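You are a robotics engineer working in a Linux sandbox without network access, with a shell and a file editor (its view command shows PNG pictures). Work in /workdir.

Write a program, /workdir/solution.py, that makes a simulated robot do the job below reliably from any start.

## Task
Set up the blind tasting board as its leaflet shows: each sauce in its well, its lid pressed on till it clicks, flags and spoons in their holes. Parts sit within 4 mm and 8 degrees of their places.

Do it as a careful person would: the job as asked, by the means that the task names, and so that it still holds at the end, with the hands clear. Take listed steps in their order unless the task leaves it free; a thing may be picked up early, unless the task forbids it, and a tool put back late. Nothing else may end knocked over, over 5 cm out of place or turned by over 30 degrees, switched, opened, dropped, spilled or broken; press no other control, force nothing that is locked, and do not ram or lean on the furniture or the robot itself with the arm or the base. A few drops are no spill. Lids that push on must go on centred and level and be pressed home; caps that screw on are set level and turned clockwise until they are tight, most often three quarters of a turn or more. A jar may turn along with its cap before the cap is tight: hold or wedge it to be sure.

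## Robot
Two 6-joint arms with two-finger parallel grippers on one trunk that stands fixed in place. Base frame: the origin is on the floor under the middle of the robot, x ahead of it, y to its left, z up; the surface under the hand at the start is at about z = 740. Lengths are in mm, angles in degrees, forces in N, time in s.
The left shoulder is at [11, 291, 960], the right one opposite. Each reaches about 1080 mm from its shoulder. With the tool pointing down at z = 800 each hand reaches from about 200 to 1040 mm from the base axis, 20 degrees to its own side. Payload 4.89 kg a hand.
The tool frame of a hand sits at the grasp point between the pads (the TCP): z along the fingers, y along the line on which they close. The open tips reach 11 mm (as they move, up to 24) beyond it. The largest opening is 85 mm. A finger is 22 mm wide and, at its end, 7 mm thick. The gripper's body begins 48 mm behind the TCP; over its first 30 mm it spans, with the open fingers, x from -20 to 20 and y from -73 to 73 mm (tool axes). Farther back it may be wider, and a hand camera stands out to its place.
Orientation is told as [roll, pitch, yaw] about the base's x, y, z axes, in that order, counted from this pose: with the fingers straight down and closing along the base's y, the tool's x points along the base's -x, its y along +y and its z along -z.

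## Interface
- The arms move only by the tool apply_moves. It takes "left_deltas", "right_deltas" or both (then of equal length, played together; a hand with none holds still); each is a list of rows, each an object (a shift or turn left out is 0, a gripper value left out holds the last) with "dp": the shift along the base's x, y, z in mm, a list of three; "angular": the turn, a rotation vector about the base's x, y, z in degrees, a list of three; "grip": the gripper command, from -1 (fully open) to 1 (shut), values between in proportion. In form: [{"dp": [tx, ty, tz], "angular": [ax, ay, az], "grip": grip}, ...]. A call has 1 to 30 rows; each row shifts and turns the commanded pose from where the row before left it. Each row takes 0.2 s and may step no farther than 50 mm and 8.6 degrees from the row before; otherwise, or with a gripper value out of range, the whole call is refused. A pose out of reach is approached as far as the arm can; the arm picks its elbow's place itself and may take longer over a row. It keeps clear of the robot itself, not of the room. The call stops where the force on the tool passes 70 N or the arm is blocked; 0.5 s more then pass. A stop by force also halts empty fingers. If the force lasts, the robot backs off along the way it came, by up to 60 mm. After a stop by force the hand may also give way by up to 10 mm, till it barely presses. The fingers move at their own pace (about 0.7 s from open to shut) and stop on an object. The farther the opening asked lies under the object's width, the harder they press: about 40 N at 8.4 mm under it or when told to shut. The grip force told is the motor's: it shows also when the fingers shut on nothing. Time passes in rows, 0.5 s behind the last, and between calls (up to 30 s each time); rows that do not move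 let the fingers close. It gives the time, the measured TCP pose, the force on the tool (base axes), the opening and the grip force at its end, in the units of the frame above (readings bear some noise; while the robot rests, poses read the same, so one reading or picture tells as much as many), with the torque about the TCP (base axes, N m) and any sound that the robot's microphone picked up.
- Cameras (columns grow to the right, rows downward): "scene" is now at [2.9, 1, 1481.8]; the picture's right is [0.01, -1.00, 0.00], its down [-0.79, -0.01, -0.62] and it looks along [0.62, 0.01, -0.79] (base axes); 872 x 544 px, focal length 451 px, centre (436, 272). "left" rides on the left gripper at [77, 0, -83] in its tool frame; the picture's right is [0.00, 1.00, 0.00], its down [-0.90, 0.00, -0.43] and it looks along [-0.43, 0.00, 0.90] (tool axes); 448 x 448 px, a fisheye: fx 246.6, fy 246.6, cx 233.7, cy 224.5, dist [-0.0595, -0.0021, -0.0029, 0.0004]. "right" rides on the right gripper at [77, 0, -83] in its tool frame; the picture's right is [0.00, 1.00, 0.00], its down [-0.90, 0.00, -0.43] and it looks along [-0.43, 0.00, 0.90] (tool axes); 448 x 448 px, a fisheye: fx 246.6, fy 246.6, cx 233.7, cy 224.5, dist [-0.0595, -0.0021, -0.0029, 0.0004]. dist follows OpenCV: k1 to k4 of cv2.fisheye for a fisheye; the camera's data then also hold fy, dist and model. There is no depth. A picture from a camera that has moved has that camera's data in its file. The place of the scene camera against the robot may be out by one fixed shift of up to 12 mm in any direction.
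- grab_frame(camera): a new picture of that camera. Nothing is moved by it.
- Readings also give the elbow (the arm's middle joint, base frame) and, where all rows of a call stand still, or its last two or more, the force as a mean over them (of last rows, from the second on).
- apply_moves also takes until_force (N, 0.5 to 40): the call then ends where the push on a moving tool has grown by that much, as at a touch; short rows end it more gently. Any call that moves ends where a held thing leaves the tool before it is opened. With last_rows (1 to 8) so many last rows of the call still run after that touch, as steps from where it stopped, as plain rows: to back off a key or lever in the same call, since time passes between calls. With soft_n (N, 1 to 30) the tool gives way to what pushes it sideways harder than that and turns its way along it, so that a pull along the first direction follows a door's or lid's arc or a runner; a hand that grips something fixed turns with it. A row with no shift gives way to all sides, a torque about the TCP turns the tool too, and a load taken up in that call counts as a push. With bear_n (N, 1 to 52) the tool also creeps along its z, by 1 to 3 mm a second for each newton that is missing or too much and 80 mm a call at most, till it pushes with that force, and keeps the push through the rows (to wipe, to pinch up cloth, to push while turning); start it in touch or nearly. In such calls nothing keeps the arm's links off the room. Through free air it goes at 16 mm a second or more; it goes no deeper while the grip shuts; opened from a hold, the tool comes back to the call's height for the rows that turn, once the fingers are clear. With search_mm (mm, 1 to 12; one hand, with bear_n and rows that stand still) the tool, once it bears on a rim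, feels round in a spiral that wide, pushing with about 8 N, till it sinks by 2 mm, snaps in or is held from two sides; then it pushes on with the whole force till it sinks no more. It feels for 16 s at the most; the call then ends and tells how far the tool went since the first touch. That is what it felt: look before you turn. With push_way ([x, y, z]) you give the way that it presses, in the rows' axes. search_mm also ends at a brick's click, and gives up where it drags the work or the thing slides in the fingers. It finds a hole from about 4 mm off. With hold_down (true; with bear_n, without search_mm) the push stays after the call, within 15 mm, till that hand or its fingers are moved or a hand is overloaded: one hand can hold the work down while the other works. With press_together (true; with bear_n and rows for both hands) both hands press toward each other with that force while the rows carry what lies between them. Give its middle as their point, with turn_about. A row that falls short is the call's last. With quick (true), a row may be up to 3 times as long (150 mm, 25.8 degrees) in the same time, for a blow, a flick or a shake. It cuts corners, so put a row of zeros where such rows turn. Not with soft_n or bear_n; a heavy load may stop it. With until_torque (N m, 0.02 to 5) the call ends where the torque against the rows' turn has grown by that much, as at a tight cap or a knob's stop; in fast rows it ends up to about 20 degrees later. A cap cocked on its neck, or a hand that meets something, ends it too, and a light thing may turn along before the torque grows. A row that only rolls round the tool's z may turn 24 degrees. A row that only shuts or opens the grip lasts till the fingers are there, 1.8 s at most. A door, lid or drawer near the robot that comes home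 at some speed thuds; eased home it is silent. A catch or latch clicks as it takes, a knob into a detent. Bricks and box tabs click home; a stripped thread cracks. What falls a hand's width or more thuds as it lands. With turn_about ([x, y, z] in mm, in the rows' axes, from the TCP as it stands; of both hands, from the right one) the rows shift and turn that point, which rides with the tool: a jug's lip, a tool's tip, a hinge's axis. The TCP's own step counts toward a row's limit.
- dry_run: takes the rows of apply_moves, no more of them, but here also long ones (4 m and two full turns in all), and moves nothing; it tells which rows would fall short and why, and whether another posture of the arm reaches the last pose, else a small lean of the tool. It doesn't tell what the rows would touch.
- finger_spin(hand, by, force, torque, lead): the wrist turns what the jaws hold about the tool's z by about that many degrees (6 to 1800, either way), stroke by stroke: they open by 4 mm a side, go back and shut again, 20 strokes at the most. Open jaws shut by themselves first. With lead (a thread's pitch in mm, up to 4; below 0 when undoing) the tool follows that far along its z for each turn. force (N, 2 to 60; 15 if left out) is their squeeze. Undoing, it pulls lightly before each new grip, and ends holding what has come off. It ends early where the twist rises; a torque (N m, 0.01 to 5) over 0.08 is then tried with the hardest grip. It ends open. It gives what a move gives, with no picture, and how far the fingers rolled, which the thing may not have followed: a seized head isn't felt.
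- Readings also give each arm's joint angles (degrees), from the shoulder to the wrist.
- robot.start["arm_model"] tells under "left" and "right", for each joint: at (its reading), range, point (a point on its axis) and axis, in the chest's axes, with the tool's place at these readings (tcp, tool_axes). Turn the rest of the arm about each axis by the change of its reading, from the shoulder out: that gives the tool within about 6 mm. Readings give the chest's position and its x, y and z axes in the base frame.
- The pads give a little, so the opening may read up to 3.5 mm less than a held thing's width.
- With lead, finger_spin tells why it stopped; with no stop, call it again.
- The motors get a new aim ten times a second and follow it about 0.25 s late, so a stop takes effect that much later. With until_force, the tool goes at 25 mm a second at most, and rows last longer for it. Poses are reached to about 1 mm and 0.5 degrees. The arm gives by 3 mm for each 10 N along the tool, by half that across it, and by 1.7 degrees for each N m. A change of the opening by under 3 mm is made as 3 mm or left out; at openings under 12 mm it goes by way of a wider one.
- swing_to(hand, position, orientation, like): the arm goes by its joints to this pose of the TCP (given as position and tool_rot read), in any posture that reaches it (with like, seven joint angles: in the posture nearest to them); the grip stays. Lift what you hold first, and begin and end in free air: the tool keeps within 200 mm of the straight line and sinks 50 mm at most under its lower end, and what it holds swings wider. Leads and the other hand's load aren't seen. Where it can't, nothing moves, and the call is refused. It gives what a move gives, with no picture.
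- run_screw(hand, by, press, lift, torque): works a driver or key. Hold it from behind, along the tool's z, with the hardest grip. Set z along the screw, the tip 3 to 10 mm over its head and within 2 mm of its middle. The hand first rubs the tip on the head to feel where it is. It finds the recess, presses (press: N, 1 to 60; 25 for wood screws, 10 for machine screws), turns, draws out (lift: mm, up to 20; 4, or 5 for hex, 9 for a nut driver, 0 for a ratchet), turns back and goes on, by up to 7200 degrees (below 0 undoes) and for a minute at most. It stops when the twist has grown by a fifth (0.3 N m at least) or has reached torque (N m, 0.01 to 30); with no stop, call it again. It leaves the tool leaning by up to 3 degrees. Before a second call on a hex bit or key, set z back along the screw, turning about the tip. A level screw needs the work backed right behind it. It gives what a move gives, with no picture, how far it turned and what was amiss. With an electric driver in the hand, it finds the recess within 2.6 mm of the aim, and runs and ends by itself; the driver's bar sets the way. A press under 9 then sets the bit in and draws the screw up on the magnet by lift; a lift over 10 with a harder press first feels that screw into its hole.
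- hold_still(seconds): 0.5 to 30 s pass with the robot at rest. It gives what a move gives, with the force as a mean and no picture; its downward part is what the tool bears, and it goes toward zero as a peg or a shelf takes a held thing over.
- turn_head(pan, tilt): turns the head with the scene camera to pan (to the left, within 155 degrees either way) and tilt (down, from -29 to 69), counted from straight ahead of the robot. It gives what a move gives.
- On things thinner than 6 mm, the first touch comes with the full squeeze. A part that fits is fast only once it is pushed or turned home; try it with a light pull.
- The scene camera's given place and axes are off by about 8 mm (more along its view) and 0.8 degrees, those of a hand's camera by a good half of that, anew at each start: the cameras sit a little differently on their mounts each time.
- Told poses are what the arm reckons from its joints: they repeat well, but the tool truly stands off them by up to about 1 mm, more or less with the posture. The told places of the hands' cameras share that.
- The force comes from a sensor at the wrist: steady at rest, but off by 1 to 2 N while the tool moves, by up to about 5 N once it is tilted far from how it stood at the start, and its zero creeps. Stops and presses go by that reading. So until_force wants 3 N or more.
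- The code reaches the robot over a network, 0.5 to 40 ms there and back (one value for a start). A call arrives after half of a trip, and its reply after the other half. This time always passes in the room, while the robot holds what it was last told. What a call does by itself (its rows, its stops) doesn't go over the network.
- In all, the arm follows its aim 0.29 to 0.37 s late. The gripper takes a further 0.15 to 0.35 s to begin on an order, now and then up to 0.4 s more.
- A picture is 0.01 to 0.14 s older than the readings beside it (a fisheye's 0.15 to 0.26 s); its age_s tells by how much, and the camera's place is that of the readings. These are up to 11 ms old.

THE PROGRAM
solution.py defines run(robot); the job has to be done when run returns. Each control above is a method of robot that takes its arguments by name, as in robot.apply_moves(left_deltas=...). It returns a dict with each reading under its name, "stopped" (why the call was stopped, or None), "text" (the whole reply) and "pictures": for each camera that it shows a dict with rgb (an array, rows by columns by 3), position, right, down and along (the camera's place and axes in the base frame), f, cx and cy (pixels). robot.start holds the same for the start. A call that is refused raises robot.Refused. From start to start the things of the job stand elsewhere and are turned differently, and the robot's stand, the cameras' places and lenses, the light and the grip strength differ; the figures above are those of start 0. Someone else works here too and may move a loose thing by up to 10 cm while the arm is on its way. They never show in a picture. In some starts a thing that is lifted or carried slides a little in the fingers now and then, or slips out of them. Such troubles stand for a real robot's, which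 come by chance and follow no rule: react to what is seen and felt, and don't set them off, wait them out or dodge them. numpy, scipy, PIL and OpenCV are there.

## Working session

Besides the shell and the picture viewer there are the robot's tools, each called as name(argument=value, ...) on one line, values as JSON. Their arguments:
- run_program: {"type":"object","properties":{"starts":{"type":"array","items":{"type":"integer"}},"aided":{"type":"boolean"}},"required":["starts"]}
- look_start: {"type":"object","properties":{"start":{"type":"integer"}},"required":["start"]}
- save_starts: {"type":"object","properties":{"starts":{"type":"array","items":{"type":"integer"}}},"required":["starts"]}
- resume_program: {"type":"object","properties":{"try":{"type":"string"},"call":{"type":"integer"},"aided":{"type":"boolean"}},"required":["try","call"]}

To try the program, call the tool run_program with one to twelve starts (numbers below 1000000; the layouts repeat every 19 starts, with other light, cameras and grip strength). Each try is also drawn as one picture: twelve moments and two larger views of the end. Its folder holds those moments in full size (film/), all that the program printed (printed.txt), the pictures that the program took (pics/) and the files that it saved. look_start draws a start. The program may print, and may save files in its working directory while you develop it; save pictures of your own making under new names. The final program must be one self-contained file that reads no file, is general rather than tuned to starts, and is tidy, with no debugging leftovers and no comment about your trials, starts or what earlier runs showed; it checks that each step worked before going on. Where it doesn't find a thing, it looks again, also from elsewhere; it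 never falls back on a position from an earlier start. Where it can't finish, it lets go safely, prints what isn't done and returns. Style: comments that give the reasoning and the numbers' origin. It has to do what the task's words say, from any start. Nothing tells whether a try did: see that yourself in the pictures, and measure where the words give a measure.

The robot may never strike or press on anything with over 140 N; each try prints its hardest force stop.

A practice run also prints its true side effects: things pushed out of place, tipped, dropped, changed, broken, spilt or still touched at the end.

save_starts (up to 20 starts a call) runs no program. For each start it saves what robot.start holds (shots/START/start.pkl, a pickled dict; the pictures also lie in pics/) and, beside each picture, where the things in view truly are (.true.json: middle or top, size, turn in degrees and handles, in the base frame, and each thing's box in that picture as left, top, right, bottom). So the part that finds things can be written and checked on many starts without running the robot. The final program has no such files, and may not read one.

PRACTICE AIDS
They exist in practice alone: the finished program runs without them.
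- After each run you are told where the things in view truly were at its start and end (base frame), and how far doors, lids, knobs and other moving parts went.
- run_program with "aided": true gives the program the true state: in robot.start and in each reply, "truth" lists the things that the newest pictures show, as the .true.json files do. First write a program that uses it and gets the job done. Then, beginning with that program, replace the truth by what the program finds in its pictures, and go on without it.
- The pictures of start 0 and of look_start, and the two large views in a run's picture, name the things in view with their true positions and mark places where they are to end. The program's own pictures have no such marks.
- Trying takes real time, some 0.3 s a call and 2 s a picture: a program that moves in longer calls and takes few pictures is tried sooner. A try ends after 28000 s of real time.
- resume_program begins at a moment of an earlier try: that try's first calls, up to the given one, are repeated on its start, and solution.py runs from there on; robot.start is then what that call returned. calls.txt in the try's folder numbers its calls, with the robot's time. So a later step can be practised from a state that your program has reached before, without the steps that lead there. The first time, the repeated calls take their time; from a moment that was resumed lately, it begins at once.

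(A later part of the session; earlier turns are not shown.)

```bash
cd /workdir; cat dev/src/f_parts.py
```

```text
UP = np.array([0.0, 0.0, 1.0])


def turned(yaw, lean=0.0):
    return Rotation.from_euler("yz", [lean, yaw], degrees=True)


def prism(outline, *levels):
    return np.vstack([at_height(outline, z) for z in levels])


def disc(radius):
    return radius * SPOKES[::3]


def oblong(a0, a1, b0, b1):
    return np.array([(a0, b0), (a0, b1), (a1, b1), (a1, b0)], float)


class Shape:
    """A kind of part as convex pieces about its own axis z, from its foot up; fingers close on it along y."""

    def __init__(self, pieces, width, opening, squeeze, pinch, depth):
        self.pieces, self.height = pieces, pieces[-1][:, 2].max()
        self.width, self.opening, self.squeeze = width, opening, squeeze
        self.pinch, self.depth = pinch, depth
        self.round = width > 20


STEM = [prism(disc(2.6)[::2], z, z + 31) for z in (0, 31)]
BOWL = np.array([(11 * c, y, 92 + 16 * s) for c, s in SPOKES[::4] for y in (-2, 2)])
JAR = Shape([prism(disc(21), 0, 32), prism(disc(19), 32, JAR_HEIGHT)], 41.5, 58, 36, 25.5, 12)
LID = Shape([prism(disc(LID_RADIUS), 0, LID_HEIGHT)], 45.5, 62, 39, 7, 17)
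FLAG = Shape(STEM + [prism(oblong(-14, 14, -2.5, 2.5), 62, 84)], 4.8, 24, 0, 73, 12)
SPOON = Shape([prism(disc(3.2)[::2], z, z + 39) for z in (0, 39)] + [BOWL], 4.5, 24, 0, 90, 12)
SHAPES = {**dict.fromkeys(WELLS, JAR), "lid": LID, **dict.fromkeys(FLAG_HOLES, FLAG), "spoon": SPOON}


class Part:
    """A part's pose: the middle of its foot and its turn, in the base's axes or, while held, in the hand's."""

    def __init__(self, name, foot, turn=turned(0)):
        self.name, self.shape, self.foot, self.turn = name, SHAPES[name], np.array(foot, float), turn
        self.axes = turn.as_matrix()
        self.axis = self.axes[:, 2]
        self.top, self.middle = (self.foot + self.axis * self.shape.height * k for k in (1, 0.5))

    @classmethod
    def standing(cls, name, top):
        return cls(name, top - UP * SHAPES[name].height)

    @classmethod
    def about(cls, name, middle, turn):
        return cls(name, middle - turn.apply(UP) * SHAPES[name].height / 2, turn)

    @property
    def tilt(self):
        return np.degrees(np.arccos(self.axis[2].clip(-1, 1)))

    def solids(self):
        return [self.foot + piece @ self.axes.T for piece in self.shape.pieces]

    def flipped(self):
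        return Part(self.name, self.top, self.turn * turned(0, 180))

    def near(self, other, distance, angle=15):
        return (self.name == other.name and np.linalg.norm(self.middle - other.middle) < distance
                and self.axis @ other.axis > np.cos(np.radians(angle)))


def paint(image, cells, value):
    """Fills the hull of these points, which are given as row and column."""
    cv2.fillConvexPoly(image, cv2.convexHull((cells[:, ::-1] * 16).astype(np.int32)), value, shift=4)


def grown(image, radius):
    size = 2 * round(radius) + 1
    return cv2.dilate(image, cv2.getStructuringElement(cv2.MORPH_ELLIPSE, (size, size)))


class Relief:
    """How high the known things stand, at and within a margin of each spot in the arms' reach."""
    CORNER, SIZE = np.array([100, -600]), np.array([900, 1300])

    def __init__(self, solids, margin):
        z = np.full(self.SIZE, TABLE, np.float32)
        for solid in sorted(solids, key=lambda s: s[:, 2].max()):
            paint(z, solid[:, :2] - self.CORNER, solid[:, 2].max())
        self.z = grown(z, margin)

    def at(self, points):
        cells = np.round(points[..., :2] - self.CORNER).astype(int).clip(0, self.SIZE - 1)
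        return self.z[cells[..., 0], cells[..., 1]]


class Change:
    """Where two pictures from the same viewpoint differ, drawn on the level of the board's top, a millimetre a cell.

    A cell is 1 where something new shows, -1 where nothing does, and 0 where the pictures can't tell."""

    def __init__(self, before, after, centre, half, moved, standing):
        self.eye, self.corner = after.position, centre - half
        plans = [Plan(view, Frame(*centre, 0), half, BOARD_TOP, 1.0) for view in (before, after)]
        old, new = (np.log(cv2.GaussianBlur(plan.rgb, (0, 0), 0.7) + 20) for plan in plans)
        clear = after.shows(at_height(plans[1].xy, BOARD_TOP))
        step = new - self.aligned(old, new, clear)
        step -= np.median(step[clear], 0) if clear.any() else 0
        self.step = step
        light = step.mean(-1)
        strength = np.maximum(np.ptp(step, axis=-1) / 0.13, np.maximum(light / 0.16, -light / 0.24))
        self.cells = (2 * (strength - 1)).clip(-1, 1).astype(np.float32)
        self.cells[(self.cells < 0) & self.covered(standing, 0)] = 0
        self.cells[self.covered(moved, 5) | ~clear] = 0

    @staticmethod
    def aligned(old, new, clear):
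        """The old picture, shifted by the millimetre or so by which the two camera poses disagree."""
        weight = clear.astype(np.float32)
        edges = [cv2.Laplacian(cv2.GaussianBlur(p.mean(-1), (0, 0), 1.5), -1) * weight for p in (old, new)]
        match = cv2.matchTemplate(edges[0], edges[1][3:-3, 3:-3], cv2.TM_CCORR)
        i, j = np.unravel_index(cv2.resize(match, None, fx=5, fy=5, interpolation=cv2.INTER_CUBIC).argmax(), (35, 35))
        shift = np.float32([[1, 0, (17 - j) / 5], [0, 1, (17 - i) / 5]])
        return cv2.warpAffine(old, shift, old.shape[1::-1], borderMode=cv2.BORDER_REPLICATE)

    def scale(self, z):
        return (self.eye[2] - BOARD_TOP) / (self.eye[2] - z)

    def cell_of(self, points):
        return self.eye[:2] - self.corner + (points[:, :2] - self.eye[:2]) * self.scale(points[:, 2:])

    def covered(self, solids, margin):
        mask = np.zeros(self.cells.shape, np.uint8)
        for solid in solids:
            paint(mask, self.cell_of(solid), 1)
        return grown(mask, margin) > 0

    def within(self, solids):
        """The cells that these solids would hide."""
        cells = [self.cell_of(solid) for solid in solids]
        every = np.vstack(cells)
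        low, high = every.min(0).astype(int).clip(0), (every.max(0).astype(int) + 2).clip(0)
        window = self.cells[low[0]:high[0], low[1]:high[1]]
        mask = np.zeros(np.maximum(window.shape, 1), np.uint8)
        for piece in cells:
            paint(mask, piece - low, 1)
        return window[mask > 0] if window.size else np.zeros(0)


def agreement(part, changes):
    solids = part.solids()
    sunk = max(TABLE - 1 - min(solid[:, 2].min() for solid in solids), 0)
    return sum(change.within(solids).sum() for change in changes) - 100 * sunk


def confirmed(part, changes):
    """Whether the part's outline is borne out by the pictures."""
    cells = [change.within(part.solids()) for change in changes]
    shown = [c for c in cells if np.count_nonzero(c) > 0.25 * max(len(c), 1)]
    return len(shown) >= 2 and np.mean([np.mean(c[c != 0] > 0) for c in shown]) > 0.55


def settle_pose(part, changes, spread, steps):
    """Shifts and turns the part by ever smaller random steps, keeping those that fit the pictures better."""
    random, best = np.random.default_rng(0), agreement(part, changes)
    lever = np.array([0.4 * part.shape.height] * 2 + [8]) if not part.shape.round else np.full(3, 20.0)
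    for size in np.geomspace(spread, 0.4, steps):
        step = random.normal(0, size, 6) * (random.random(6) < 0.5)
        trial = Part.about(part.name, part.middle + step[:3], part.turn * Rotation.from_rotvec(step[3:] / lever))
        score = agreement(trial, changes)
        if score >= best:
            part, best = trial, score
    return part


def new_blobs(changes, relief):
    """The clusters of points in space at which the pictures agree on something new, the strongest first."""
    size = changes[0].cells.shape
    xy = changes[0].corner + np.moveaxis(np.mgrid[:size[0]:2, :size[1]:2], 0, -1)
    levels = np.arange(TABLE + 2, TABLE + 112, 3)
    votes = np.zeros((len(levels), *xy.shape[:2]), np.float32)
    for change in changes:
        cells = grown(change.cells, 1)
        for k, z in enumerate(levels):
            at = change.cell_of(at_height(xy, z).reshape(-1, 3)).reshape(xy.shape).astype(np.float32)
            votes[k] += cv2.remap(cells, at[..., 1], at[..., 0], cv2.INTER_LINEAR)
    votes *= levels[:, None, None] > relief.at(xy) - 2
    labels, count = ndimage.label(votes > max(1.5, 0.55 * votes.max()), np.ones((3, 3, 3)))
    weights = ndimage.sum_labels(votes, labels, range(1, count + 1))
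    blobs = [np.nonzero(labels == k + 1) for k in np.argsort(-weights)[:3] if weights[k] > 0.15 * weights.max()]
    return [at_height(xy[i, j], levels[k]) for k, i, j in blobs if len(k) > 20]


def fit_fallen(name, changes, relief):
    """The pose in which the part best accounts for what is new in the pictures, or None."""
    guesses = []
    for blob in new_blobs(changes, relief):
        middle = blob.mean(0)
        if SHAPES[name].round:
            turns = [turned(0)] + [turned(yaw, lean) for yaw in range(0, 360, 60) for lean in (35, 80)]
            guesses += [Part.about(name, middle, turn) for turn in turns]
        else:
            way = np.linalg.svd(blob - middle, full_matrices=False)[2][0]
            for axis in (way, -way):
                turn = turned(np.degrees(np.arctan2(axis[1], axis[0])), np.degrees(np.arccos(axis[2])))
                guesses += [Part.about(name, middle - axis * back, turn * turned(spin))
                            for back in (0, 20) for spin in (30, 90, 150)]
    for keep, spread, steps in ((len(guesses), 8, 150), (5, 5, 500), (1, 2, 500)):
        guesses = [settle_pose(guess, changes, spread, steps) for guess in guesses[:keep]]
        guesses.sort(key=lambda part: -agreement(part, changes))
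    return guesses[0] if guesses and confirmed(guesses[0], changes) else None


def facing(views, part, radius, height, side):
    """Colours on a circle about the part's axis, where the surface, which faces that way, is turned to a camera."""
    out = at_height(SPOKES, 0) @ part.axes.T
    points = part.foot + radius * out + height * part.axis
    normals = side[0] * out + side[1] * part.axis
    colours = [np.zeros((0, 3))]
    for view in views:
        sight = view.position - points
        seen = (normals * sight).sum(1) > 0.3 * np.linalg.norm(sight, axis=1)
        colours.append(view.sample(points[None])[0][seen & view.shows(points)])
    return np.vstack(colours)


def right_way_round(part, views):
    """A jar's or lid's outline is the same both ways round: the pale neck, or the flat top, tells which end is which."""
    if part.shape is JAR:
        def neck(jar):
            colours = np.vstack([facing(views, jar, 19, 37, (1, 0)), facing(views, jar, 18, JAR_HEIGHT, (0, 1))])
            return np.median(pallor(colours)) if len(colours) else 0
        return max(part, part.flipped(), key=neck)
    if part.shape is LID:
        part = part if part.axis[2] > 0 else part.flipped()
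        return part.flipped() if hollow(views, part) else part
    return part


def hollow(views, lid):
    rings = [np.median(facing(views, lid, r, LID_HEIGHT, (0, 1)).mean(1)) for r in (4, 10, 16, 19)]
    return min(rings) < 0.85 * max(rings)
```

```bash
cd /workdir; cat dev/src/b_arm.py; cat dev/src/x_hook.py
```

```text
NEAR_REACH, FAR_REACH = 300.0, 860.0
TOUCH = 3.5


class Setback(Exception):
    """A step did not come off and has to be tried anew."""


def tip_reach(gap):
    return 24 - 13 * (gap / 85) ** 3


def hand_points(gap):
    """Points that fill out the fingers, knuckles, body and camera, from the TCP, with the hand at yaw 0."""
    half, tip = gap / 2, -tip_reach(gap)
    boxes = [((-11, 11), (half, half + 7), (tip, tip + 6)), ((-11, 11), (half, half + 13), (tip + 6, tip + 41)),
             ((-20, 20), (half, half + 31), (tip + 41, 46)), ((-20, 20), (0, 55), (46, 58)),
             ((-20, 20), (55, 70), (58, 75)), ((-42, 42), (0, 42), (80, 140)), ((-98, -60), (0, 19), (78, 110))]
    sides = [np.stack(np.meshgrid(*(np.linspace(*span, n) for span, n in zip(spans, (6, 4, 3)))), -1) for spans in boxes]
    points = np.vstack([side.reshape(-1, 3) for side in sides])
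    return np.vstack([points, points * [1, -1, 1]])


def tilt_and_yaw(turn):
    """A turn as a yaw followed by a tilt about a level axis. Blending these never takes the wrist the far way round."""
    _, _, z, w = turn.as_quat()
    yaw = (np.degrees(2 * np.arctan2(z, w)) + 180) % 360 - 180
    return np.array([*(turn * turned(-yaw)).as_rotvec(degrees=True)[:2], yaw])


class Arm:
    def __init__(self, robot, side):
        self.robot, self.side, self.reading = robot, side, robot.start
        self.pivot = np.add(robot.start["arm_model"][side]["point"][0], robot.start["chest position"])[:2]
        self.outward = np.sign(self.pivot[1])
        self.mount, self.white = np.zeros(6), np.full(3, 200.0)
        self.calibrated = self.parked = self.clicked = False
        self.held = self.opening = None

    @property
    def position(self):
        return np.array(self.reading[self.side + "_position"], float)

    @property
    def turn(self):
        return Rotation.from_euler("xyz", self.reading[self.side + "_tool_rot"], degrees=True)

    @property
    def gap(self):
        return self.reading[self.side + "_finger_gap"]

    @property
    def lift_force(self):
        return self.reading[self.side + "_force"][2]

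    @property
    def load(self):
        """The held part, in the base's axes."""
        return Part(self.held.name, self.point(self.held.foot), self.turn * self.held.turn)

    def point(self, offset):
        return self.position + self.turn.apply(offset)

    def offset(self, point):
        return self.turn.inv().apply(point - self.position)

    def distance(self, xy):
        return np.linalg.norm(xy[:2] - self.pivot)

    def within_reach(self, xy):
        return self.pivot + (xy[:2] - self.pivot) * np.clip(self.distance(xy), NEAR_REACH, FAR_REACH) / self.distance(xy)

    def play(self, rows, **options):
        self.reading = self.robot.apply_moves(**{self.side + "_deltas": rows}, **options)
        self.parked = False
        self.clicked |= any(sound in str(self.reading.get("heard")) for sound in ("snap", "click"))
        if self.held and (self.gap < self.held.shape.width - 2.8 or "left the tool" in str(self.reading["stopped"])):
            self.held = None
            raise Setback("it slipped out of the fingers")
        return not self.reading["stopped"]

    def look(self):
        for _ in range(3):
            before = self.position
            self.play([{}])
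            if np.linalg.norm(self.position - before) < 0.4:
                break
        return View(self.robot.grab_frame(camera=self.side)["pictures"][self.side], self.mount, self.white)

    def grip(self, gap):
        if gap != self.opening:
            self.opening = gap
            self.play([{"grip": float(np.clip(1 - gap / 42.6, -1, 1))}])

    def take(self, held, slack=2.5):
        self.grip(held.shape.squeeze)
        if not -2.5 < self.gap - held.shape.width < slack:
            self.grip(self.gap + 14)
            raise Setback("the fingers did not close on it")
        self.held = held

    def let_go(self):
        self.held = None
        self.grip(self.gap + 14)

    def path(self, position, turn, step):
        start, ends = self.position, [tilt_and_yaw(t) for t in (self.turn, turn)]
        n = int(max(np.linalg.norm(position - start) / step, np.linalg.norm(ends[1] - ends[0]) / 7.5)) + 1
        path, angles = np.linspace(start, position, n + 1), np.linspace(*ends, n + 1)
        out = path[:, :2] - self.pivot
        r = np.linalg.norm(out, axis=1)
        path[:, :2] = self.pivot + out * (np.maximum(r, min(r[0], r[-1], NEAR_REACH + 30)) / r)[:, None]
        tilts, yaws = (Rotation.from_rotvec(angles * part, degrees=True) for part in (1 - UP, UP))
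        return path, tilts * yaws

    def follow(self, path, turns, **options):
        spins = (turns[1:] * turns[:-1].inv()).as_rotvec(degrees=True)
        rows = [{"dp": d.tolist(), "angular": s.tolist()} for d, s in zip(np.diff(path, axis=0), spins)]
        return all(self.play(rows[k:k + 30], **options) for k in range(0, len(rows), 30))

    def go(self, position, turn=None, step=35, **options):
        return self.follow(*self.path(np.array(position, float), self.turn if turn is None else turn, step), **options)

    def move(self, position, turn=None, step=35):
        for _ in range(2):
            if not self.go(position, turn, step):
                raise Setback("the arm was stopped: " + self.reading["stopped"])
            if np.linalg.norm(self.position - position) < 4:
                return
        raise Setback("the arm fell short")

    def rise(self, z, step=35):
        if self.position[2] < z - 2:
            self.move([*self.position[:2], z], step=step)

    def travel(self, position, turn, height):
        height = max(height, position[2])
        self.rise(height)
        self.move([*position[:2], height], turn)
        if height > position[2] + 2:
            self.move(position)

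    def feel(self, position, step=4, force=TOUCH):
        """Goes straight there; False if it touches something on the way."""
        return self.go(position, step=step, until_force=force)

    def lower(self, z, step=4, force=TOUCH):
        return self.feel([*self.position[:2], z], step, force)

    def centre(self, offset, xy, tolerance=0.35):
        for _ in range(5):
            error = xy[:2] - self.point(offset)[:2]
            if np.linalg.norm(error) < tolerance:
                return
            self.go(self.position + [*error, 0])

    def can_reach(self, positions, turn):
        rows = [{"dp": d.tolist()} for d in np.diff([self.position, *positions], axis=0)]
        rows[0]["angular"] = (turn * self.turn.inv()).as_rotvec(degrees=True).tolist()
        return "fall short" not in self.robot.dry_run(**{self.side + "_deltas": rows})["text"]

    def park(self):
        if not self.parked:
            self.travel([*self.pivot + [270, 200 * self.outward], 1030], turned(0), 1030)
            self.parked = True


import pickle, sys, traceback
_LOG, _NOTES, _N = [], open('notes.txt', 'w'), [0]
np.set_printoptions(precision=2, suppress=True, linewidth=250)
def note(*a):
    print(f'[{_N[0]}]', *[round(float(x), 2) if isinstance(x, (float, np.floating)) else x for x in a], file=_NOTES, flush=True)
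_look, _run = Arm.look, run
class _Proxy:
    def __init__(s, r): s._r = r; s.start = r.start; s.Refused = r.Refused; s.truth = None
    def __getattr__(s, k):
        f = getattr(s._r, k)
        def g(**kw):
            _N[0] += 1; r = f(**kw)
            if k == 'grab_frame': s.truth = r.get('truth')
            st = r.get('stopped')
            if st and 'as much as was asked' not in st: note('STOP', st[:200])
            if r.get('heard') and 'snap' not in str(r.get('heard')): note('HEARD', r['heard'])
            return r
        return g
def _spy(self):
    v = _look(self); fr = sys._getframe(1)
    _LOG.append(dict(n=_N[0], tag=fr.f_code.co_name + '<' + fr.f_back.f_code.co_name, pic=v.picture, mount=self.mount.copy(), white=self.white.copy(), side=self.side,
                     pos=self.position, rot=self.turn.as_rotvec(degrees=True), gap=self.gap, truth=self.robot.truth))
    return v
Arm.look = _spy
def run(robot):
    p = _Proxy(robot)
    try:
        _run(p)
        for cam in ('scene',):
            _LOG.append(dict(n=_N[0], tag='end', pic=robot.grab_frame(camera=cam)['pictures'][cam], side=cam))
    except Exception:
        note(traceback.format_exc()); raise
    finally:
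        pickle.dump(_LOG, open('log.pkl', 'wb'))
```

```bash
cd /workdir; cat dev/src/e_job.py; cat dev/src_v1/b_arm.py
```

```text
WELL_FLOOR, HOLE_FLOOR, RACK_FLOOR = BOARD_TOP - 12, BOARD_TOP - 20, RACK_TOP - 20
LID_ON_JAR = WELL_FLOOR + 45.5
TALLEST = HOLE_FLOOR + 108
HOVER = TABLE + 190
LOOKOUT = TABLE + 260
LOOKOUTS = [(170, -90), (170, -280), (10, -280), (10, -30), (170, 30), (170, 230), (10, 230),
            (90, -380), (90, -180), (-60, -160), (-60, 110), (90, 130), (90, 330)]


class Round:
    def __init__(self, height, width, pinch_height, pinch_depth, squeeze):
        self.height, self.width, self.squeeze = height, width, squeeze
        self.pinch_height, self.pinch_depth = pinch_height, pinch_depth

    def tcp(self, xy, yaw, lean, floor=TABLE):
        pinch = at_height(xy, floor + self.pinch_height + 9 * np.sin(np.radians(lean)))
        return pinch + turned(yaw, lean).apply([0, 0, self.pinch_depth])


JAR = Round(JAR_HEIGHT, 41.5, 25.5, 12, 36)
LID = Round(LID_HEIGHT, 45.5, 7.0, 17, 39)


def gripper_underside(gap):
    """Points under the fingers, knuckles, body and camera, from the TCP, with the hand at yaw 0."""
    half = gap / 2
    slabs = [(-13, 13, half, half + 15, -20), (-22, 22, half + 15, half + 33, 13), (-22, 22, half + 33, 75, 55),
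             (-98, -60, 0, 19, 82), (22, 60, 0, 30, 85)]
    return np.array([(x, side * y, z) for x0, x1, y0, y1, z in slabs for side in (-1, 1)
                     for x in np.arange(x0 + 2, x1, 4) for y in np.arange(y0 + 2, y1, 4)])


class Job:
    def __init__(self, robot):
        self.robot = robot
        self.arms = [Arm(robot, "right"), Arm(robot, "left")]
        self.arm = None
        self.board = self.rack = None
        self.loose = []
        self.seated = {}
        self.slots = {}
        self.blocked = []

    def use(self, arm):
        for other in self.arms:
            if other is not arm:
                other.park()
        self.arm = arm
        if not arm.calibrated:
            self.calibrate(arm)
        return arm

    def arm_for(self, source, *targets):
        def effort(arm):
            far = max(arm.distance(p) for p in (source, *targets))
            return arm.distance(source) + 10 * max(far - FAR_REACH + 30, 0) - 120 * (arm is self.arm)
        return self.use(min(self.arms, key=effort))

    def view_from(self, xy, z, yaw):
        arm = self.arm
        arm.travel([*arm.within_reach(xy), z], turned(yaw), max(z, min(arm.position[2], LOOKOUT)))
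        return arm.look()

    def find_board(self):
        picture = self.robot.start["pictures"]["scene"]
        for pan, tilt in ((0, 52), (25, 52), (-25, 52), (0, 40), (0, 65), (None, None)):
            self.board = find_board(View(picture), (550, 0), (350, 450), range(-40, 41, 2))
            if self.board or pan is None:
                break
            for arm in self.arms:
                arm.park()
            self.robot.turn_head(pan=pan, tilt=tilt)
            picture = self.robot.grab_frame(camera="scene")["pictures"]["scene"]
        if not self.board:
            raise Setback("the board is not to be seen")

    def calibrate(self, arm):
        arm.grip(85)
        side = np.sign(arm.pivot[1])
        poses = [(20, -30, LOOKOUT, 0), (20, 100 * side - 30, 900, 0), (0, -30, 900, 90 * side),
                 (20, -100 * side - 30, 900, 0), (0, -30, 900, -90 * side)]
        views = [self.view_from(self.board.world(p[:2]), p[2], self.board.yaw + p[3]) for p in poses]
        board = find_board(views[0], self.board.xy, (110, 110), self.board.yaw + np.arange(-20, 21, 2)) or self.board
        fit = fit_mount([v.picture for v in views], board, arm.mount)
        if not fit:
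            self.board = board
            raise Setback("the hand camera does not show the board well")
        arm.mount, self.board = fit
        arm.white = np.median([stripe_white(View(v.picture, arm.mount), self.board) for v in views], 0)
        arm.calibrated = True
        note("calibrated", arm.side, arm.mount, self.board.xy, self.board.yaw, arm.white)
        self.note_parts(View(views[0].picture, arm.mount, arm.white))

    def sight_board(self, view):
        """Brings the board's pose up to date; True if it stands about where it stood."""
        board = fit_board(view, self.board)
        if board is None:
            for z in (None, LOOKOUT):
                if z:
                    view = self.view_from(self.board.world((20, -30)), z, self.board.yaw)
                rough = find_board(view, self.board.xy, (120, 120), self.board.yaw + np.arange(-30, 31, 2))
                board = rough and fit_board(view, align_board(view, rough, 10))
                if board:
                    break
            else:
                raise Setback("the board is not to be seen")
            self.board = board
            note("board found anew", board.xy, board.yaw)
            return False
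        self.board = board
        return True

    def note_parts(self, view):
        height = view.position[2] - TABLE
        frame = Frame(*view.position[:2] + 0.1 * height * unit(self.board.yaw), self.board.yaw)
        parts = find_parts(view, frame, (0.65 * height, 0.85 * height))
        parts = [(name, top) for name, top in parts if name not in self.seated
                 and not box(self.board.local(top), BOARD_FRONT, BOARD_BACK, BOARD_RIGHT, BOARD_LEFT)]
        for name, top in parts:
            self.loose = [(n, t) for n, t in self.loose
                          if np.linalg.norm(t[:2] - top[:2]) > 30 and (n != name or n == "lid")] + [(name, top)]
        return parts

    def lookouts(self, near):
        for ab in sorted(LOOKOUTS, key=lambda ab: np.linalg.norm(self.board.world(ab) - [60, 0] - near[:2])):
            xy = self.board.world(ab)
            self.arm_for(xy).grip(85)
            yield self.view_from(xy, LOOKOUT, self.board.yaw)

    def whereabouts(self, name, near):
        def known():
            return [top for n, top in self.loose if n == name]

        if not known():
            for view in self.lookouts(near):
                self.note_parts(view)
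                if known():
                    break
            else:
                raise Setback("it is not to be seen")
        return min(known(), key=lambda top: np.linalg.norm(top[:2] - near[:2]))

    def find_rack(self):
        near = self.rack.xy if self.rack else self.board.world((150, -30))
        for view in self.lookouts(near):
            self.note_parts(view)
            rack = find_rack(view, Frame(*near, self.board.yaw), (130, 170))
            rack = rack and fit_rack(view, rack)
            if rack:
                self.rack = rack
                note("rack", rack.xy, rack.yaw)
                return
        raise Setback("the rack is not to be seen")

    def height_at(self, xy, margin):
        """How high the known things stand within margin of these points."""
        z = np.full(len(xy), TABLE)
        on_board = box(self.board.local(xy), BOARD_FRONT, BOARD_BACK, BOARD_RIGHT, BOARD_LEFT, margin)
        z[on_board] = BOARD_TOP
        tops = [top for _, top in self.loose] + [at_height(self.board.world(ab), LID_ON_JAR) for ab in self.seated.values()]
        for top in tops:
            close = np.linalg.norm(xy - top[:2], axis=1) < 23 + margin
            z[close] = np.maximum(z[close], top[2])
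        if self.rack:
            ab = self.rack.local(xy)
            z[box(ab, -21, 21, -172, 172, margin)] = RACK_TOP
            z[box(ab, -7, 7, -172, 172, margin)] = TALLEST
        return z

    def choose_grip(self, view, top, kind):
        """The yaw and lean at which the hand keeps best clear of what stands round the part."""
        arm, things = self.arm, clutter(view, top[:2])
        underside, choices = gripper_underside(kind.width + 17), []
        for lean in (0, 15, 25):
            for yaw in range(-90, 91, 10):
                points = kind.tcp(top[:2], yaw, lean) + turned(yaw, lean).apply(underside)
                cells = np.round((points[:, :2] - top[:2]) / 2 + 65).astype(int).clip(0, 130)
                cost = things[cells[:, 0], cells[:, 1]] @ np.exp((TABLE - points[:, 2]) / 50)
                cost += 20 * np.sum(self.height_at(points[:, :2], 4) > np.maximum(points[:, 2] - 4, TABLE))
                cost += 50 * sum(np.linalg.norm(xy - top[:2]) < 15 and abs(y - yaw) < 25 for xy, y in self.blocked)
                wrist = kind.tcp(top[:2], yaw, lean) + turned(yaw, lean).apply([0, 0, 240])
                if arm.distance(wrist) > 275:
                    choices.append((cost + abs(yaw) / 30 + 2 * lean, yaw, lean))
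        for cost, yaw, lean in sorted(choices):
            tcp = kind.tcp(top[:2], yaw, lean)
            if arm.can_reach([at_height(tcp[:2], HOVER), tcp + [0, 0, 70], tcp], turned(yaw, lean)):
                note("grip", yaw, lean, "cost", cost)
                return yaw, lean
        raise Setback("it is out of reach")

    def pick_round(self, name, kind, target):
        """Takes a jar or a lid off the table. Gives the middle of its top in the hand's axes, and the hand's lean."""
        def seen_at(top):
            found = (lid_at if kind is LID else jar_at)(arm.look(), top)
            if not found or found[0] != name or np.linalg.norm(found[1] - top) > 4:
                self.last_seen = top
                raise Setback("it is no longer where it was")
            return found[1]

        top = self.whereabouts(name, self.last_seen if self.last_seen is not None else target)
        arm = self.arm_for(top, target)
        arm.grip(kind.width + 17)
        view = self.view_from(top, HOVER, self.board.yaw)
        self.loose = [(n, t) for n, t in self.loose if t is not top]
        self.last_seen = top
        there = [t for n, t in self.note_parts(view) if n == name and np.linalg.norm(t - top) < 15]
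        if not there:
            raise Setback("it is no longer where it was")
        top = there[0]
        self.loose = [(n, t) for n, t in self.loose if t is not top]
        yaw, lean = self.choose_grip(view, top, kind)
        arm.move(at_height(kind.tcp(top[:2], yaw, lean)[:2], HOVER), turned(yaw, lean))
        arm.move([*arm.position[:2], TALLEST + 35])
        top = seen_at(top)
        tcp = kind.tcp(top[:2], yaw, lean)
        arm.centre(np.zeros(3), tcp, 0.8)
        if not arm.lower(tcp[2], step=6) and arm.position[2] > tcp[2] + 2:
            self.blocked.append((top[:2], yaw))
            raise Setback("the hand touched something beside it")
        before = top
        arm.take(kind.squeeze, kind.width)
        view = arm.look()
        held, radius, seen = fit_lid(view, before) if kind is LID else fit_mouth(view, before, name)
        self.home = arm.position, arm.turn
        note("picked", name, top, "before", before - top, "held", held - top, radius, seen, "offset", arm.offset(held), arm.gap)
        return arm.offset(held), lean

    def carry(self, top, depth, ab, lean):
        """Brings a jar or lid, whose foot is depth under its top, over a place on the board."""
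        arm = self.arm
        for _ in range(3):
            turn = turned(self.board.yaw, lean)
            hover = at_height(self.board.world(ab), LID_ON_JAR + 16 + depth) - turn.apply(top)
            way = np.linspace(arm.position[:2], hover[:2], 40)
            height = hover[2] + max(self.height_at(way, 60).max() - LID_ON_JAR, 0)
            arm.rise(arm.position[2] + 20, step=8)
            arm.travel(hover, turn, height)
            view = arm.look()
            if self.sight_board(view):
                return view
        raise Setback("the board does not stay put")

    def feel_for_hole(self, floor):
        arm = self.arm
        start = arm.position
        arm.play([{}] * 3, bear_n=8, search_mm=5)
        note("searched", arm.position - start, arm.reading["stopped"], arm.reading[arm.side + "_force"])
        if arm.position[2] > floor + 1.5:
            arm.lower(floor - 3, step=2, force=5)

    def seat_jar(self, sauce):
        well = WELLS[sauce]
        top, lean = self.pick_round(sauce, JAR, self.board.world(well))
        arm = self.arm
        view = self.carry(top, JAR_HEIGHT, well, lean)
        held, radius, seen = fit_mouth(view, arm.point(top), sauce)
        note("over the well", "slide", held - arm.point(top), radius, seen, "board", self.board.xy, self.board.yaw)
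        home = WELL_FLOOR + JAR_HEIGHT - arm.turn.apply(top)[2]
        arm.centre(top, self.board.world(well), 1.0)
        arm.lower(home + 17, step=6)
        arm.centre(top, self.board.world(well))
        arm.lower(home - 3, step=2)
        note("lowered", arm.position[2] - home, "aim", arm.point(top)[:2] - self.board.world(well))
        if arm.position[2] > home + 5:
            self.feel_for_hole(home)
        if arm.position[2] > home + 5:
            raise Setback("it does not go into its well")
        arm.let_go(JAR.width + 13)
        arm.rise(TABLE + 150)
        view = arm.look()
        self.sight_board(view)
        found = jar_at(view, at_height(self.board.world(well), WELL_FLOOR + JAR_HEIGHT))
        note("seated", found and (found[0], self.board.local(found[1]) - well))
        if not found or found[0] != sauce or np.linalg.norm(self.board.local(found[1]) - well) > 3:
            raise Setback("it is not seen in its well")
        self.seated[sauce] = self.board.local(found[1])

    def cap_jar(self, sauce):
        if sauce not in self.seated:
            raise Setback("its jar is not in its well")
        ab = self.seated[sauce]
        top, lean = self.pick_round("lid", LID, self.board.world(ab))
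        arm = self.arm
        view = self.carry(top, LID_HEIGHT, ab, lean)
        held, radius, seen = fit_lid(view, arm.point(top))
        note("over the jar", "slide", held - arm.point(top), radius, seen, "board", self.board.xy, self.board.yaw)
        home = LID_ON_JAR - arm.turn.apply(top)[2]
        arm.centre(top, self.board.world(ab), 1.0)
        arm.lower(home + 12, step=6)
        arm.centre(top, self.board.world(ab))
        arm.clicked = False
        arm.lower(home - 3, step=1.5)
        note("lowered", arm.position[2] - home, "aim", arm.point(top)[:2] - self.board.world(ab), arm.clicked)
        arm.let_go(LID.width + 12)
        if not arm.clicked:
            self.press_lid(ab)
        arm.rise(TABLE + 150)
        view = arm.look()
        self.sight_board(view)
        found = lid_at(view, at_height(self.board.world(ab), LID_ON_JAR))
        note("capped", arm.clicked, found and self.board.local(found[1]) - ab)
        if not arm.clicked or not found:
            raise Setback("the lid did not click home")

    def press_lid(self, ab):
        arm = self.arm
        above = at_height(self.board.world(ab), LID_ON_JAR + 24 + 10)
        arm.rise(above[2] + 5)
        arm.move(above, turned(self.board.yaw))
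        arm.grip(0)
        idle = arm.lift_force
        arm.lower(above[2] - 14, step=1.5)
        note("press from", arm.position[2] - 24 - LID_ON_JAR)
        for _ in range(12):
            if arm.clicked or arm.lift_force - idle > 48:
                break
            arm.play([{"dp": [0, 0, -1.25]}] * 2)
            note("   press", arm.position[2] - 24 - LID_ON_JAR, arm.lift_force - idle, arm.reading.get("heard"))
        arm.go(arm.position + [0, 0, 30], step=15)

    def read_rack(self):
        """Looks at the rack from the front: where it stands and which slot holds what."""
        for back in (-25, -5, None):
            self.arm_for(self.rack.xy).grip(85)
            if back is None:
                self.find_rack()
            view = self.view_from(self.rack.world((back or -25, 0)), TABLE + 210, self.rack.yaw)
            rack = fit_rack(view, self.rack)
            if rack:
                break
        else:
            raise Setback("the rack is not seen well")
        self.rack = rack
        if not self.slots:
            seen = [plate_colour(view, rack, slot, RACK_FLOOR) for slot in RACK_SLOTS]
            names = [*FLAG_COLOURS, "back spoon", "front spoon"]
            cost = np.array([[colour_distance(c, FLAG_COLOURS.get(n, NO_FLAG)) for c in seen] for n in names])
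            order = linear_sum_assignment(cost)[1]
            self.slots = {name: RACK_SLOTS[k] for name, k in zip(names, order)}
            note("slots", order, cost[range(8), order], np.round(seen).tolist())
        note("rack", rack.xy, rack.yaw)

    def stand_stick(self, name, hole, grip_height):
        if not self.slots:
            self.read_rack()
        slot = self.slots[name]
        arm = self.arm_for(self.rack.world(slot), self.board.world(hole))
        side = -90 * np.sign(arm.pivot[1])
        arm.grip(24)
        arm.travel(at_height(self.rack.world(slot), TALLEST + 45), turned(self.rack.yaw + side), HOVER)
        rack = fit_rack(arm.look(), self.rack)
        if not rack or np.linalg.norm(rack.world(slot) - self.rack.world(slot)) > 4:
            self.read_rack()
            raise Setback("the rack is no longer where it was")
        note("over the slot", name, self.rack.local(rack.world(slot)) - slot, rack.yaw - self.rack.yaw)
        self.rack = rack
        arm.centre(np.array([0, 0, -70.0]), rack.world(slot), 0.6)
        if not arm.lower(RACK_FLOOR + grip_height, step=6):
            raise Setback("the hand touched something beside it")
        arm.take(0, 4.8)
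        taken_at, taken_turn = arm.position, arm.turn
        self.home = taken_at, taken_turn
        arm.rise(taken_at[2] + 30, step=6)
        height = TALLEST + 12 + grip_height
        arm.rise(height)
        shift = hole_offset(arm.look(), Frame(*rack.world(slot), rack.yaw), RACK_TOP)
        foot = at_height(rack.world(slot if shift is None else slot + shift), RACK_FLOOR)
        tip = taken_turn.inv().apply(foot - taken_at)
        note("picked", name, "hole", shift, "tip", tip, arm.gap)
        tip[1] = 0
        for _ in range(3):
            arm.travel(at_height(self.board.world(hole), height), turned(self.board.yaw + side), height)
            if self.sight_board(arm.look()):
                break
        home = HOLE_FLOOR - arm.turn.apply(tip)[2]
        arm.centre(tip, self.board.world(hole), 1.0)
        arm.lower(home + 27, step=6)
        board = fit_board(arm.look(), self.board)
        note("over the hole", self.board.xy, self.board.yaw, board and board.world(hole) - self.board.world(hole))
        self.board = board or self.board
        arm.centre(tip, self.board.world(hole))
        arm.lower(home - 3, step=1.5)
        note("lowered", arm.position[2] - home, "aim", arm.point(tip)[:2] - self.board.world(hole))
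        if arm.position[2] > home + 4:
            self.feel_for_hole(home)
        note("inserted", arm.position[2] - home, "in tool axes", arm.offset(at_height(self.board.world(hole), HOLE_FLOOR)) - tip)
        if arm.position[2] > home + 4:
            raise Setback("it does not go into its hole")
        arm.let_go(20)
        arm.rise(TALLEST + 45)

    def recover(self):
        arm = self.arm
        if arm.held_width:
            arm.rise(HOVER + 30)
            arm.travel(self.home[0] + [0, 0, 40], self.home[1], HOVER + 30)
            arm.lower(self.home[0][2] - 2)
            arm.let_go(arm.gap + 14)
        arm.go([*arm.position[:2], max(HOVER, arm.position[2])])

    def attempt(self, step, *args):
        self.last_seen = None
        for _ in range(5):
            try:
                step(*args)
                return None
            except Setback as setback:
                reason = str(setback)
                note("SETBACK", step.__name__, args, reason, self.arm and self.arm.reading["stopped"])
                if self.arm:
                    self.recover()
        return reason


def run(robot):
    job = Job(robot)
    steps = [(f"the {s} jar", job.seat_jar, s) for s in WELLS]
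    steps += [(f"the lid of the {s} jar", job.cap_jar, s) for s in WELLS]
    steps += [(f"the {c} flag", job.stand_stick, c, hole, 85) for c, hole in FLAG_HOLES.items()]
    steps += [(f"the {n}", job.stand_stick, n, hole, 102) for n, hole in zip(("back spoon", "front spoon"), SPOON_HOLES)]
    reason = job.attempt(job.find_board) or job.attempt(job.find_rack)
    if reason:
        print("Nothing is done:", reason)
        steps = []
    for name, *step in steps:
        reason = job.attempt(*step)
        if reason:
            print(f"Not done: {name}: {reason}")
    for arm in job.arms:
        arm.park()


NEAR_REACH, FAR_REACH = 300.0, 860.0
TOUCH = 3.5


class Setback(Exception):
    """A step did not come off and has to be tried anew."""


def turned(yaw, lean=0.0):
    return Rotation.from_euler("yz", [lean, yaw], degrees=True)


class Arm:
    def __init__(self, robot, side):
        self.robot, self.side, self.reading = robot, side, robot.start
        self.pivot = np.add(robot.start["arm_model"][side]["point"][0], robot.start["chest position"])[:2]
        self.mount, self.white = np.zeros(6), np.full(3, 200.0)
        self.calibrated = self.parked = self.clicked = False
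        self.held_width = None

    @property
    def position(self):
        return np.array(self.reading[self.side + "_position"], float)

    @property
    def turn(self):
        return Rotation.from_euler("xyz", self.reading[self.side + "_tool_rot"], degrees=True)

    @property
    def gap(self):
        return self.reading[self.side + "_finger_gap"]

    @property
    def lift_force(self):
        return self.reading[self.side + "_force"][2]

    def point(self, offset):
        return self.position + self.turn.apply(offset)

    def offset(self, point):
        return self.turn.inv().apply(point - self.position)

    def distance(self, xy):
        return np.linalg.norm(xy[:2] - self.pivot)

    def within_reach(self, xy):
        return self.pivot + (xy[:2] - self.pivot) * np.clip(self.distance(xy), NEAR_REACH, FAR_REACH) / self.distance(xy)

    def play(self, rows, **options):
        self.reading = self.robot.apply_moves(**{self.side + "_deltas": rows}, **options)
        self.parked = False
        self.clicked |= any(sound in str(self.reading.get("heard")) for sound in ("snap", "click"))
        if self.held_width and self.gap < self.held_width - 2.5:
            self.held_width = None
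            raise Setback("it slipped out of the fingers")
        return not self.reading["stopped"]

    def look(self):
        self.play([{}])
        return View(self.robot.grab_frame(camera=self.side)["pictures"][self.side], self.mount, self.white)

    def grip(self, gap):
        self.play([{"grip": float(np.clip(1 - gap / 42.6, -1, 1))}])

    def take(self, gap, width):
        self.grip(gap)
        if abs(self.gap - width) > 2.5:
            raise Setback("the fingers did not close on it")
        self.held_width = self.gap

    def let_go(self, gap):
        self.held_width = None
        self.grip(gap)

    def spin_to(self, turn):
        """The turn from here to there, never taking the way round behind the wrist."""
        return (turn * self.turn.inv()).as_rotvec(degrees=True)

    def go(self, position, turn=None, step=35, **options):
        start, position = self.position, np.array(position, float)
        ends = [t.as_euler("yxz", degrees=True) for t in (self.turn, self.turn if turn is None else turn)]
        n = int(max(np.linalg.norm(position - start) / step, np.linalg.norm(ends[1] - ends[0]) / 8)) + 1
        path = np.linspace(start, position, n + 1)
        out = path[:, :2] - self.pivot
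        r = np.linalg.norm(out, axis=1)
        path[:, :2] = self.pivot + out * (np.maximum(r, min(r[0], r[-1], NEAR_REACH + 30)) / r)[:, None]
        turns = Rotation.from_euler("yxz", np.linspace(*ends, n + 1), degrees=True)
        rows = [{"dp": d.tolist()} for d in np.diff(path, axis=0)]
        if turn is not None:
            for row, spin in zip(rows, (turns[1:] * turns[:-1].inv()).as_rotvec(degrees=True)):
                row["angular"] = spin.tolist()
        return all(self.play(rows[k:k + 30], **options) for k in range(0, n, 30))

    def move(self, position, turn=None, step=35):
        for _ in range(2):
            if not self.go(position, turn, step):
                raise Setback("the arm was stopped: " + self.reading["stopped"])
            if np.linalg.norm(self.position - position) < 4:
                return
        raise Setback("the arm fell short")

    def rise(self, z, step=35):
        if self.position[2] < z - 2:
            self.move([*self.position[:2], z], step=step)

    def travel(self, position, turn, height):
        height = max(height, position[2])
        self.rise(height)
        self.move([*position[:2], height], turn)
        if height > position[2] + 2:
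            self.move(position)

    def lower(self, z, step=4, force=TOUCH):
        """Goes straight down to z; False if it touches something on the way."""
        return self.go([*self.position[:2], z], step=step, until_force=force)

    def centre(self, offset, xy, tolerance=0.35):
        for _ in range(5):
            error = xy[:2] - self.point(offset)[:2]
            if np.linalg.norm(error) < tolerance:
                return
            self.go(self.position + [*error, 0])

    def can_reach(self, positions, turn):
        rows = [{"dp": d.tolist()} for d in np.diff([self.position, *positions], axis=0)]
        rows[0]["angular"] = self.spin_to(turn).tolist()
        return "fall short" not in self.robot.dry_run(**{self.side + "_deltas": rows})["text"]

    def park(self):
        if not self.parked:
            self.travel([*self.pivot + [270, 200 * np.sign(self.pivot[1])], 1030], turned(0), 1030)
            self.parked = True
```

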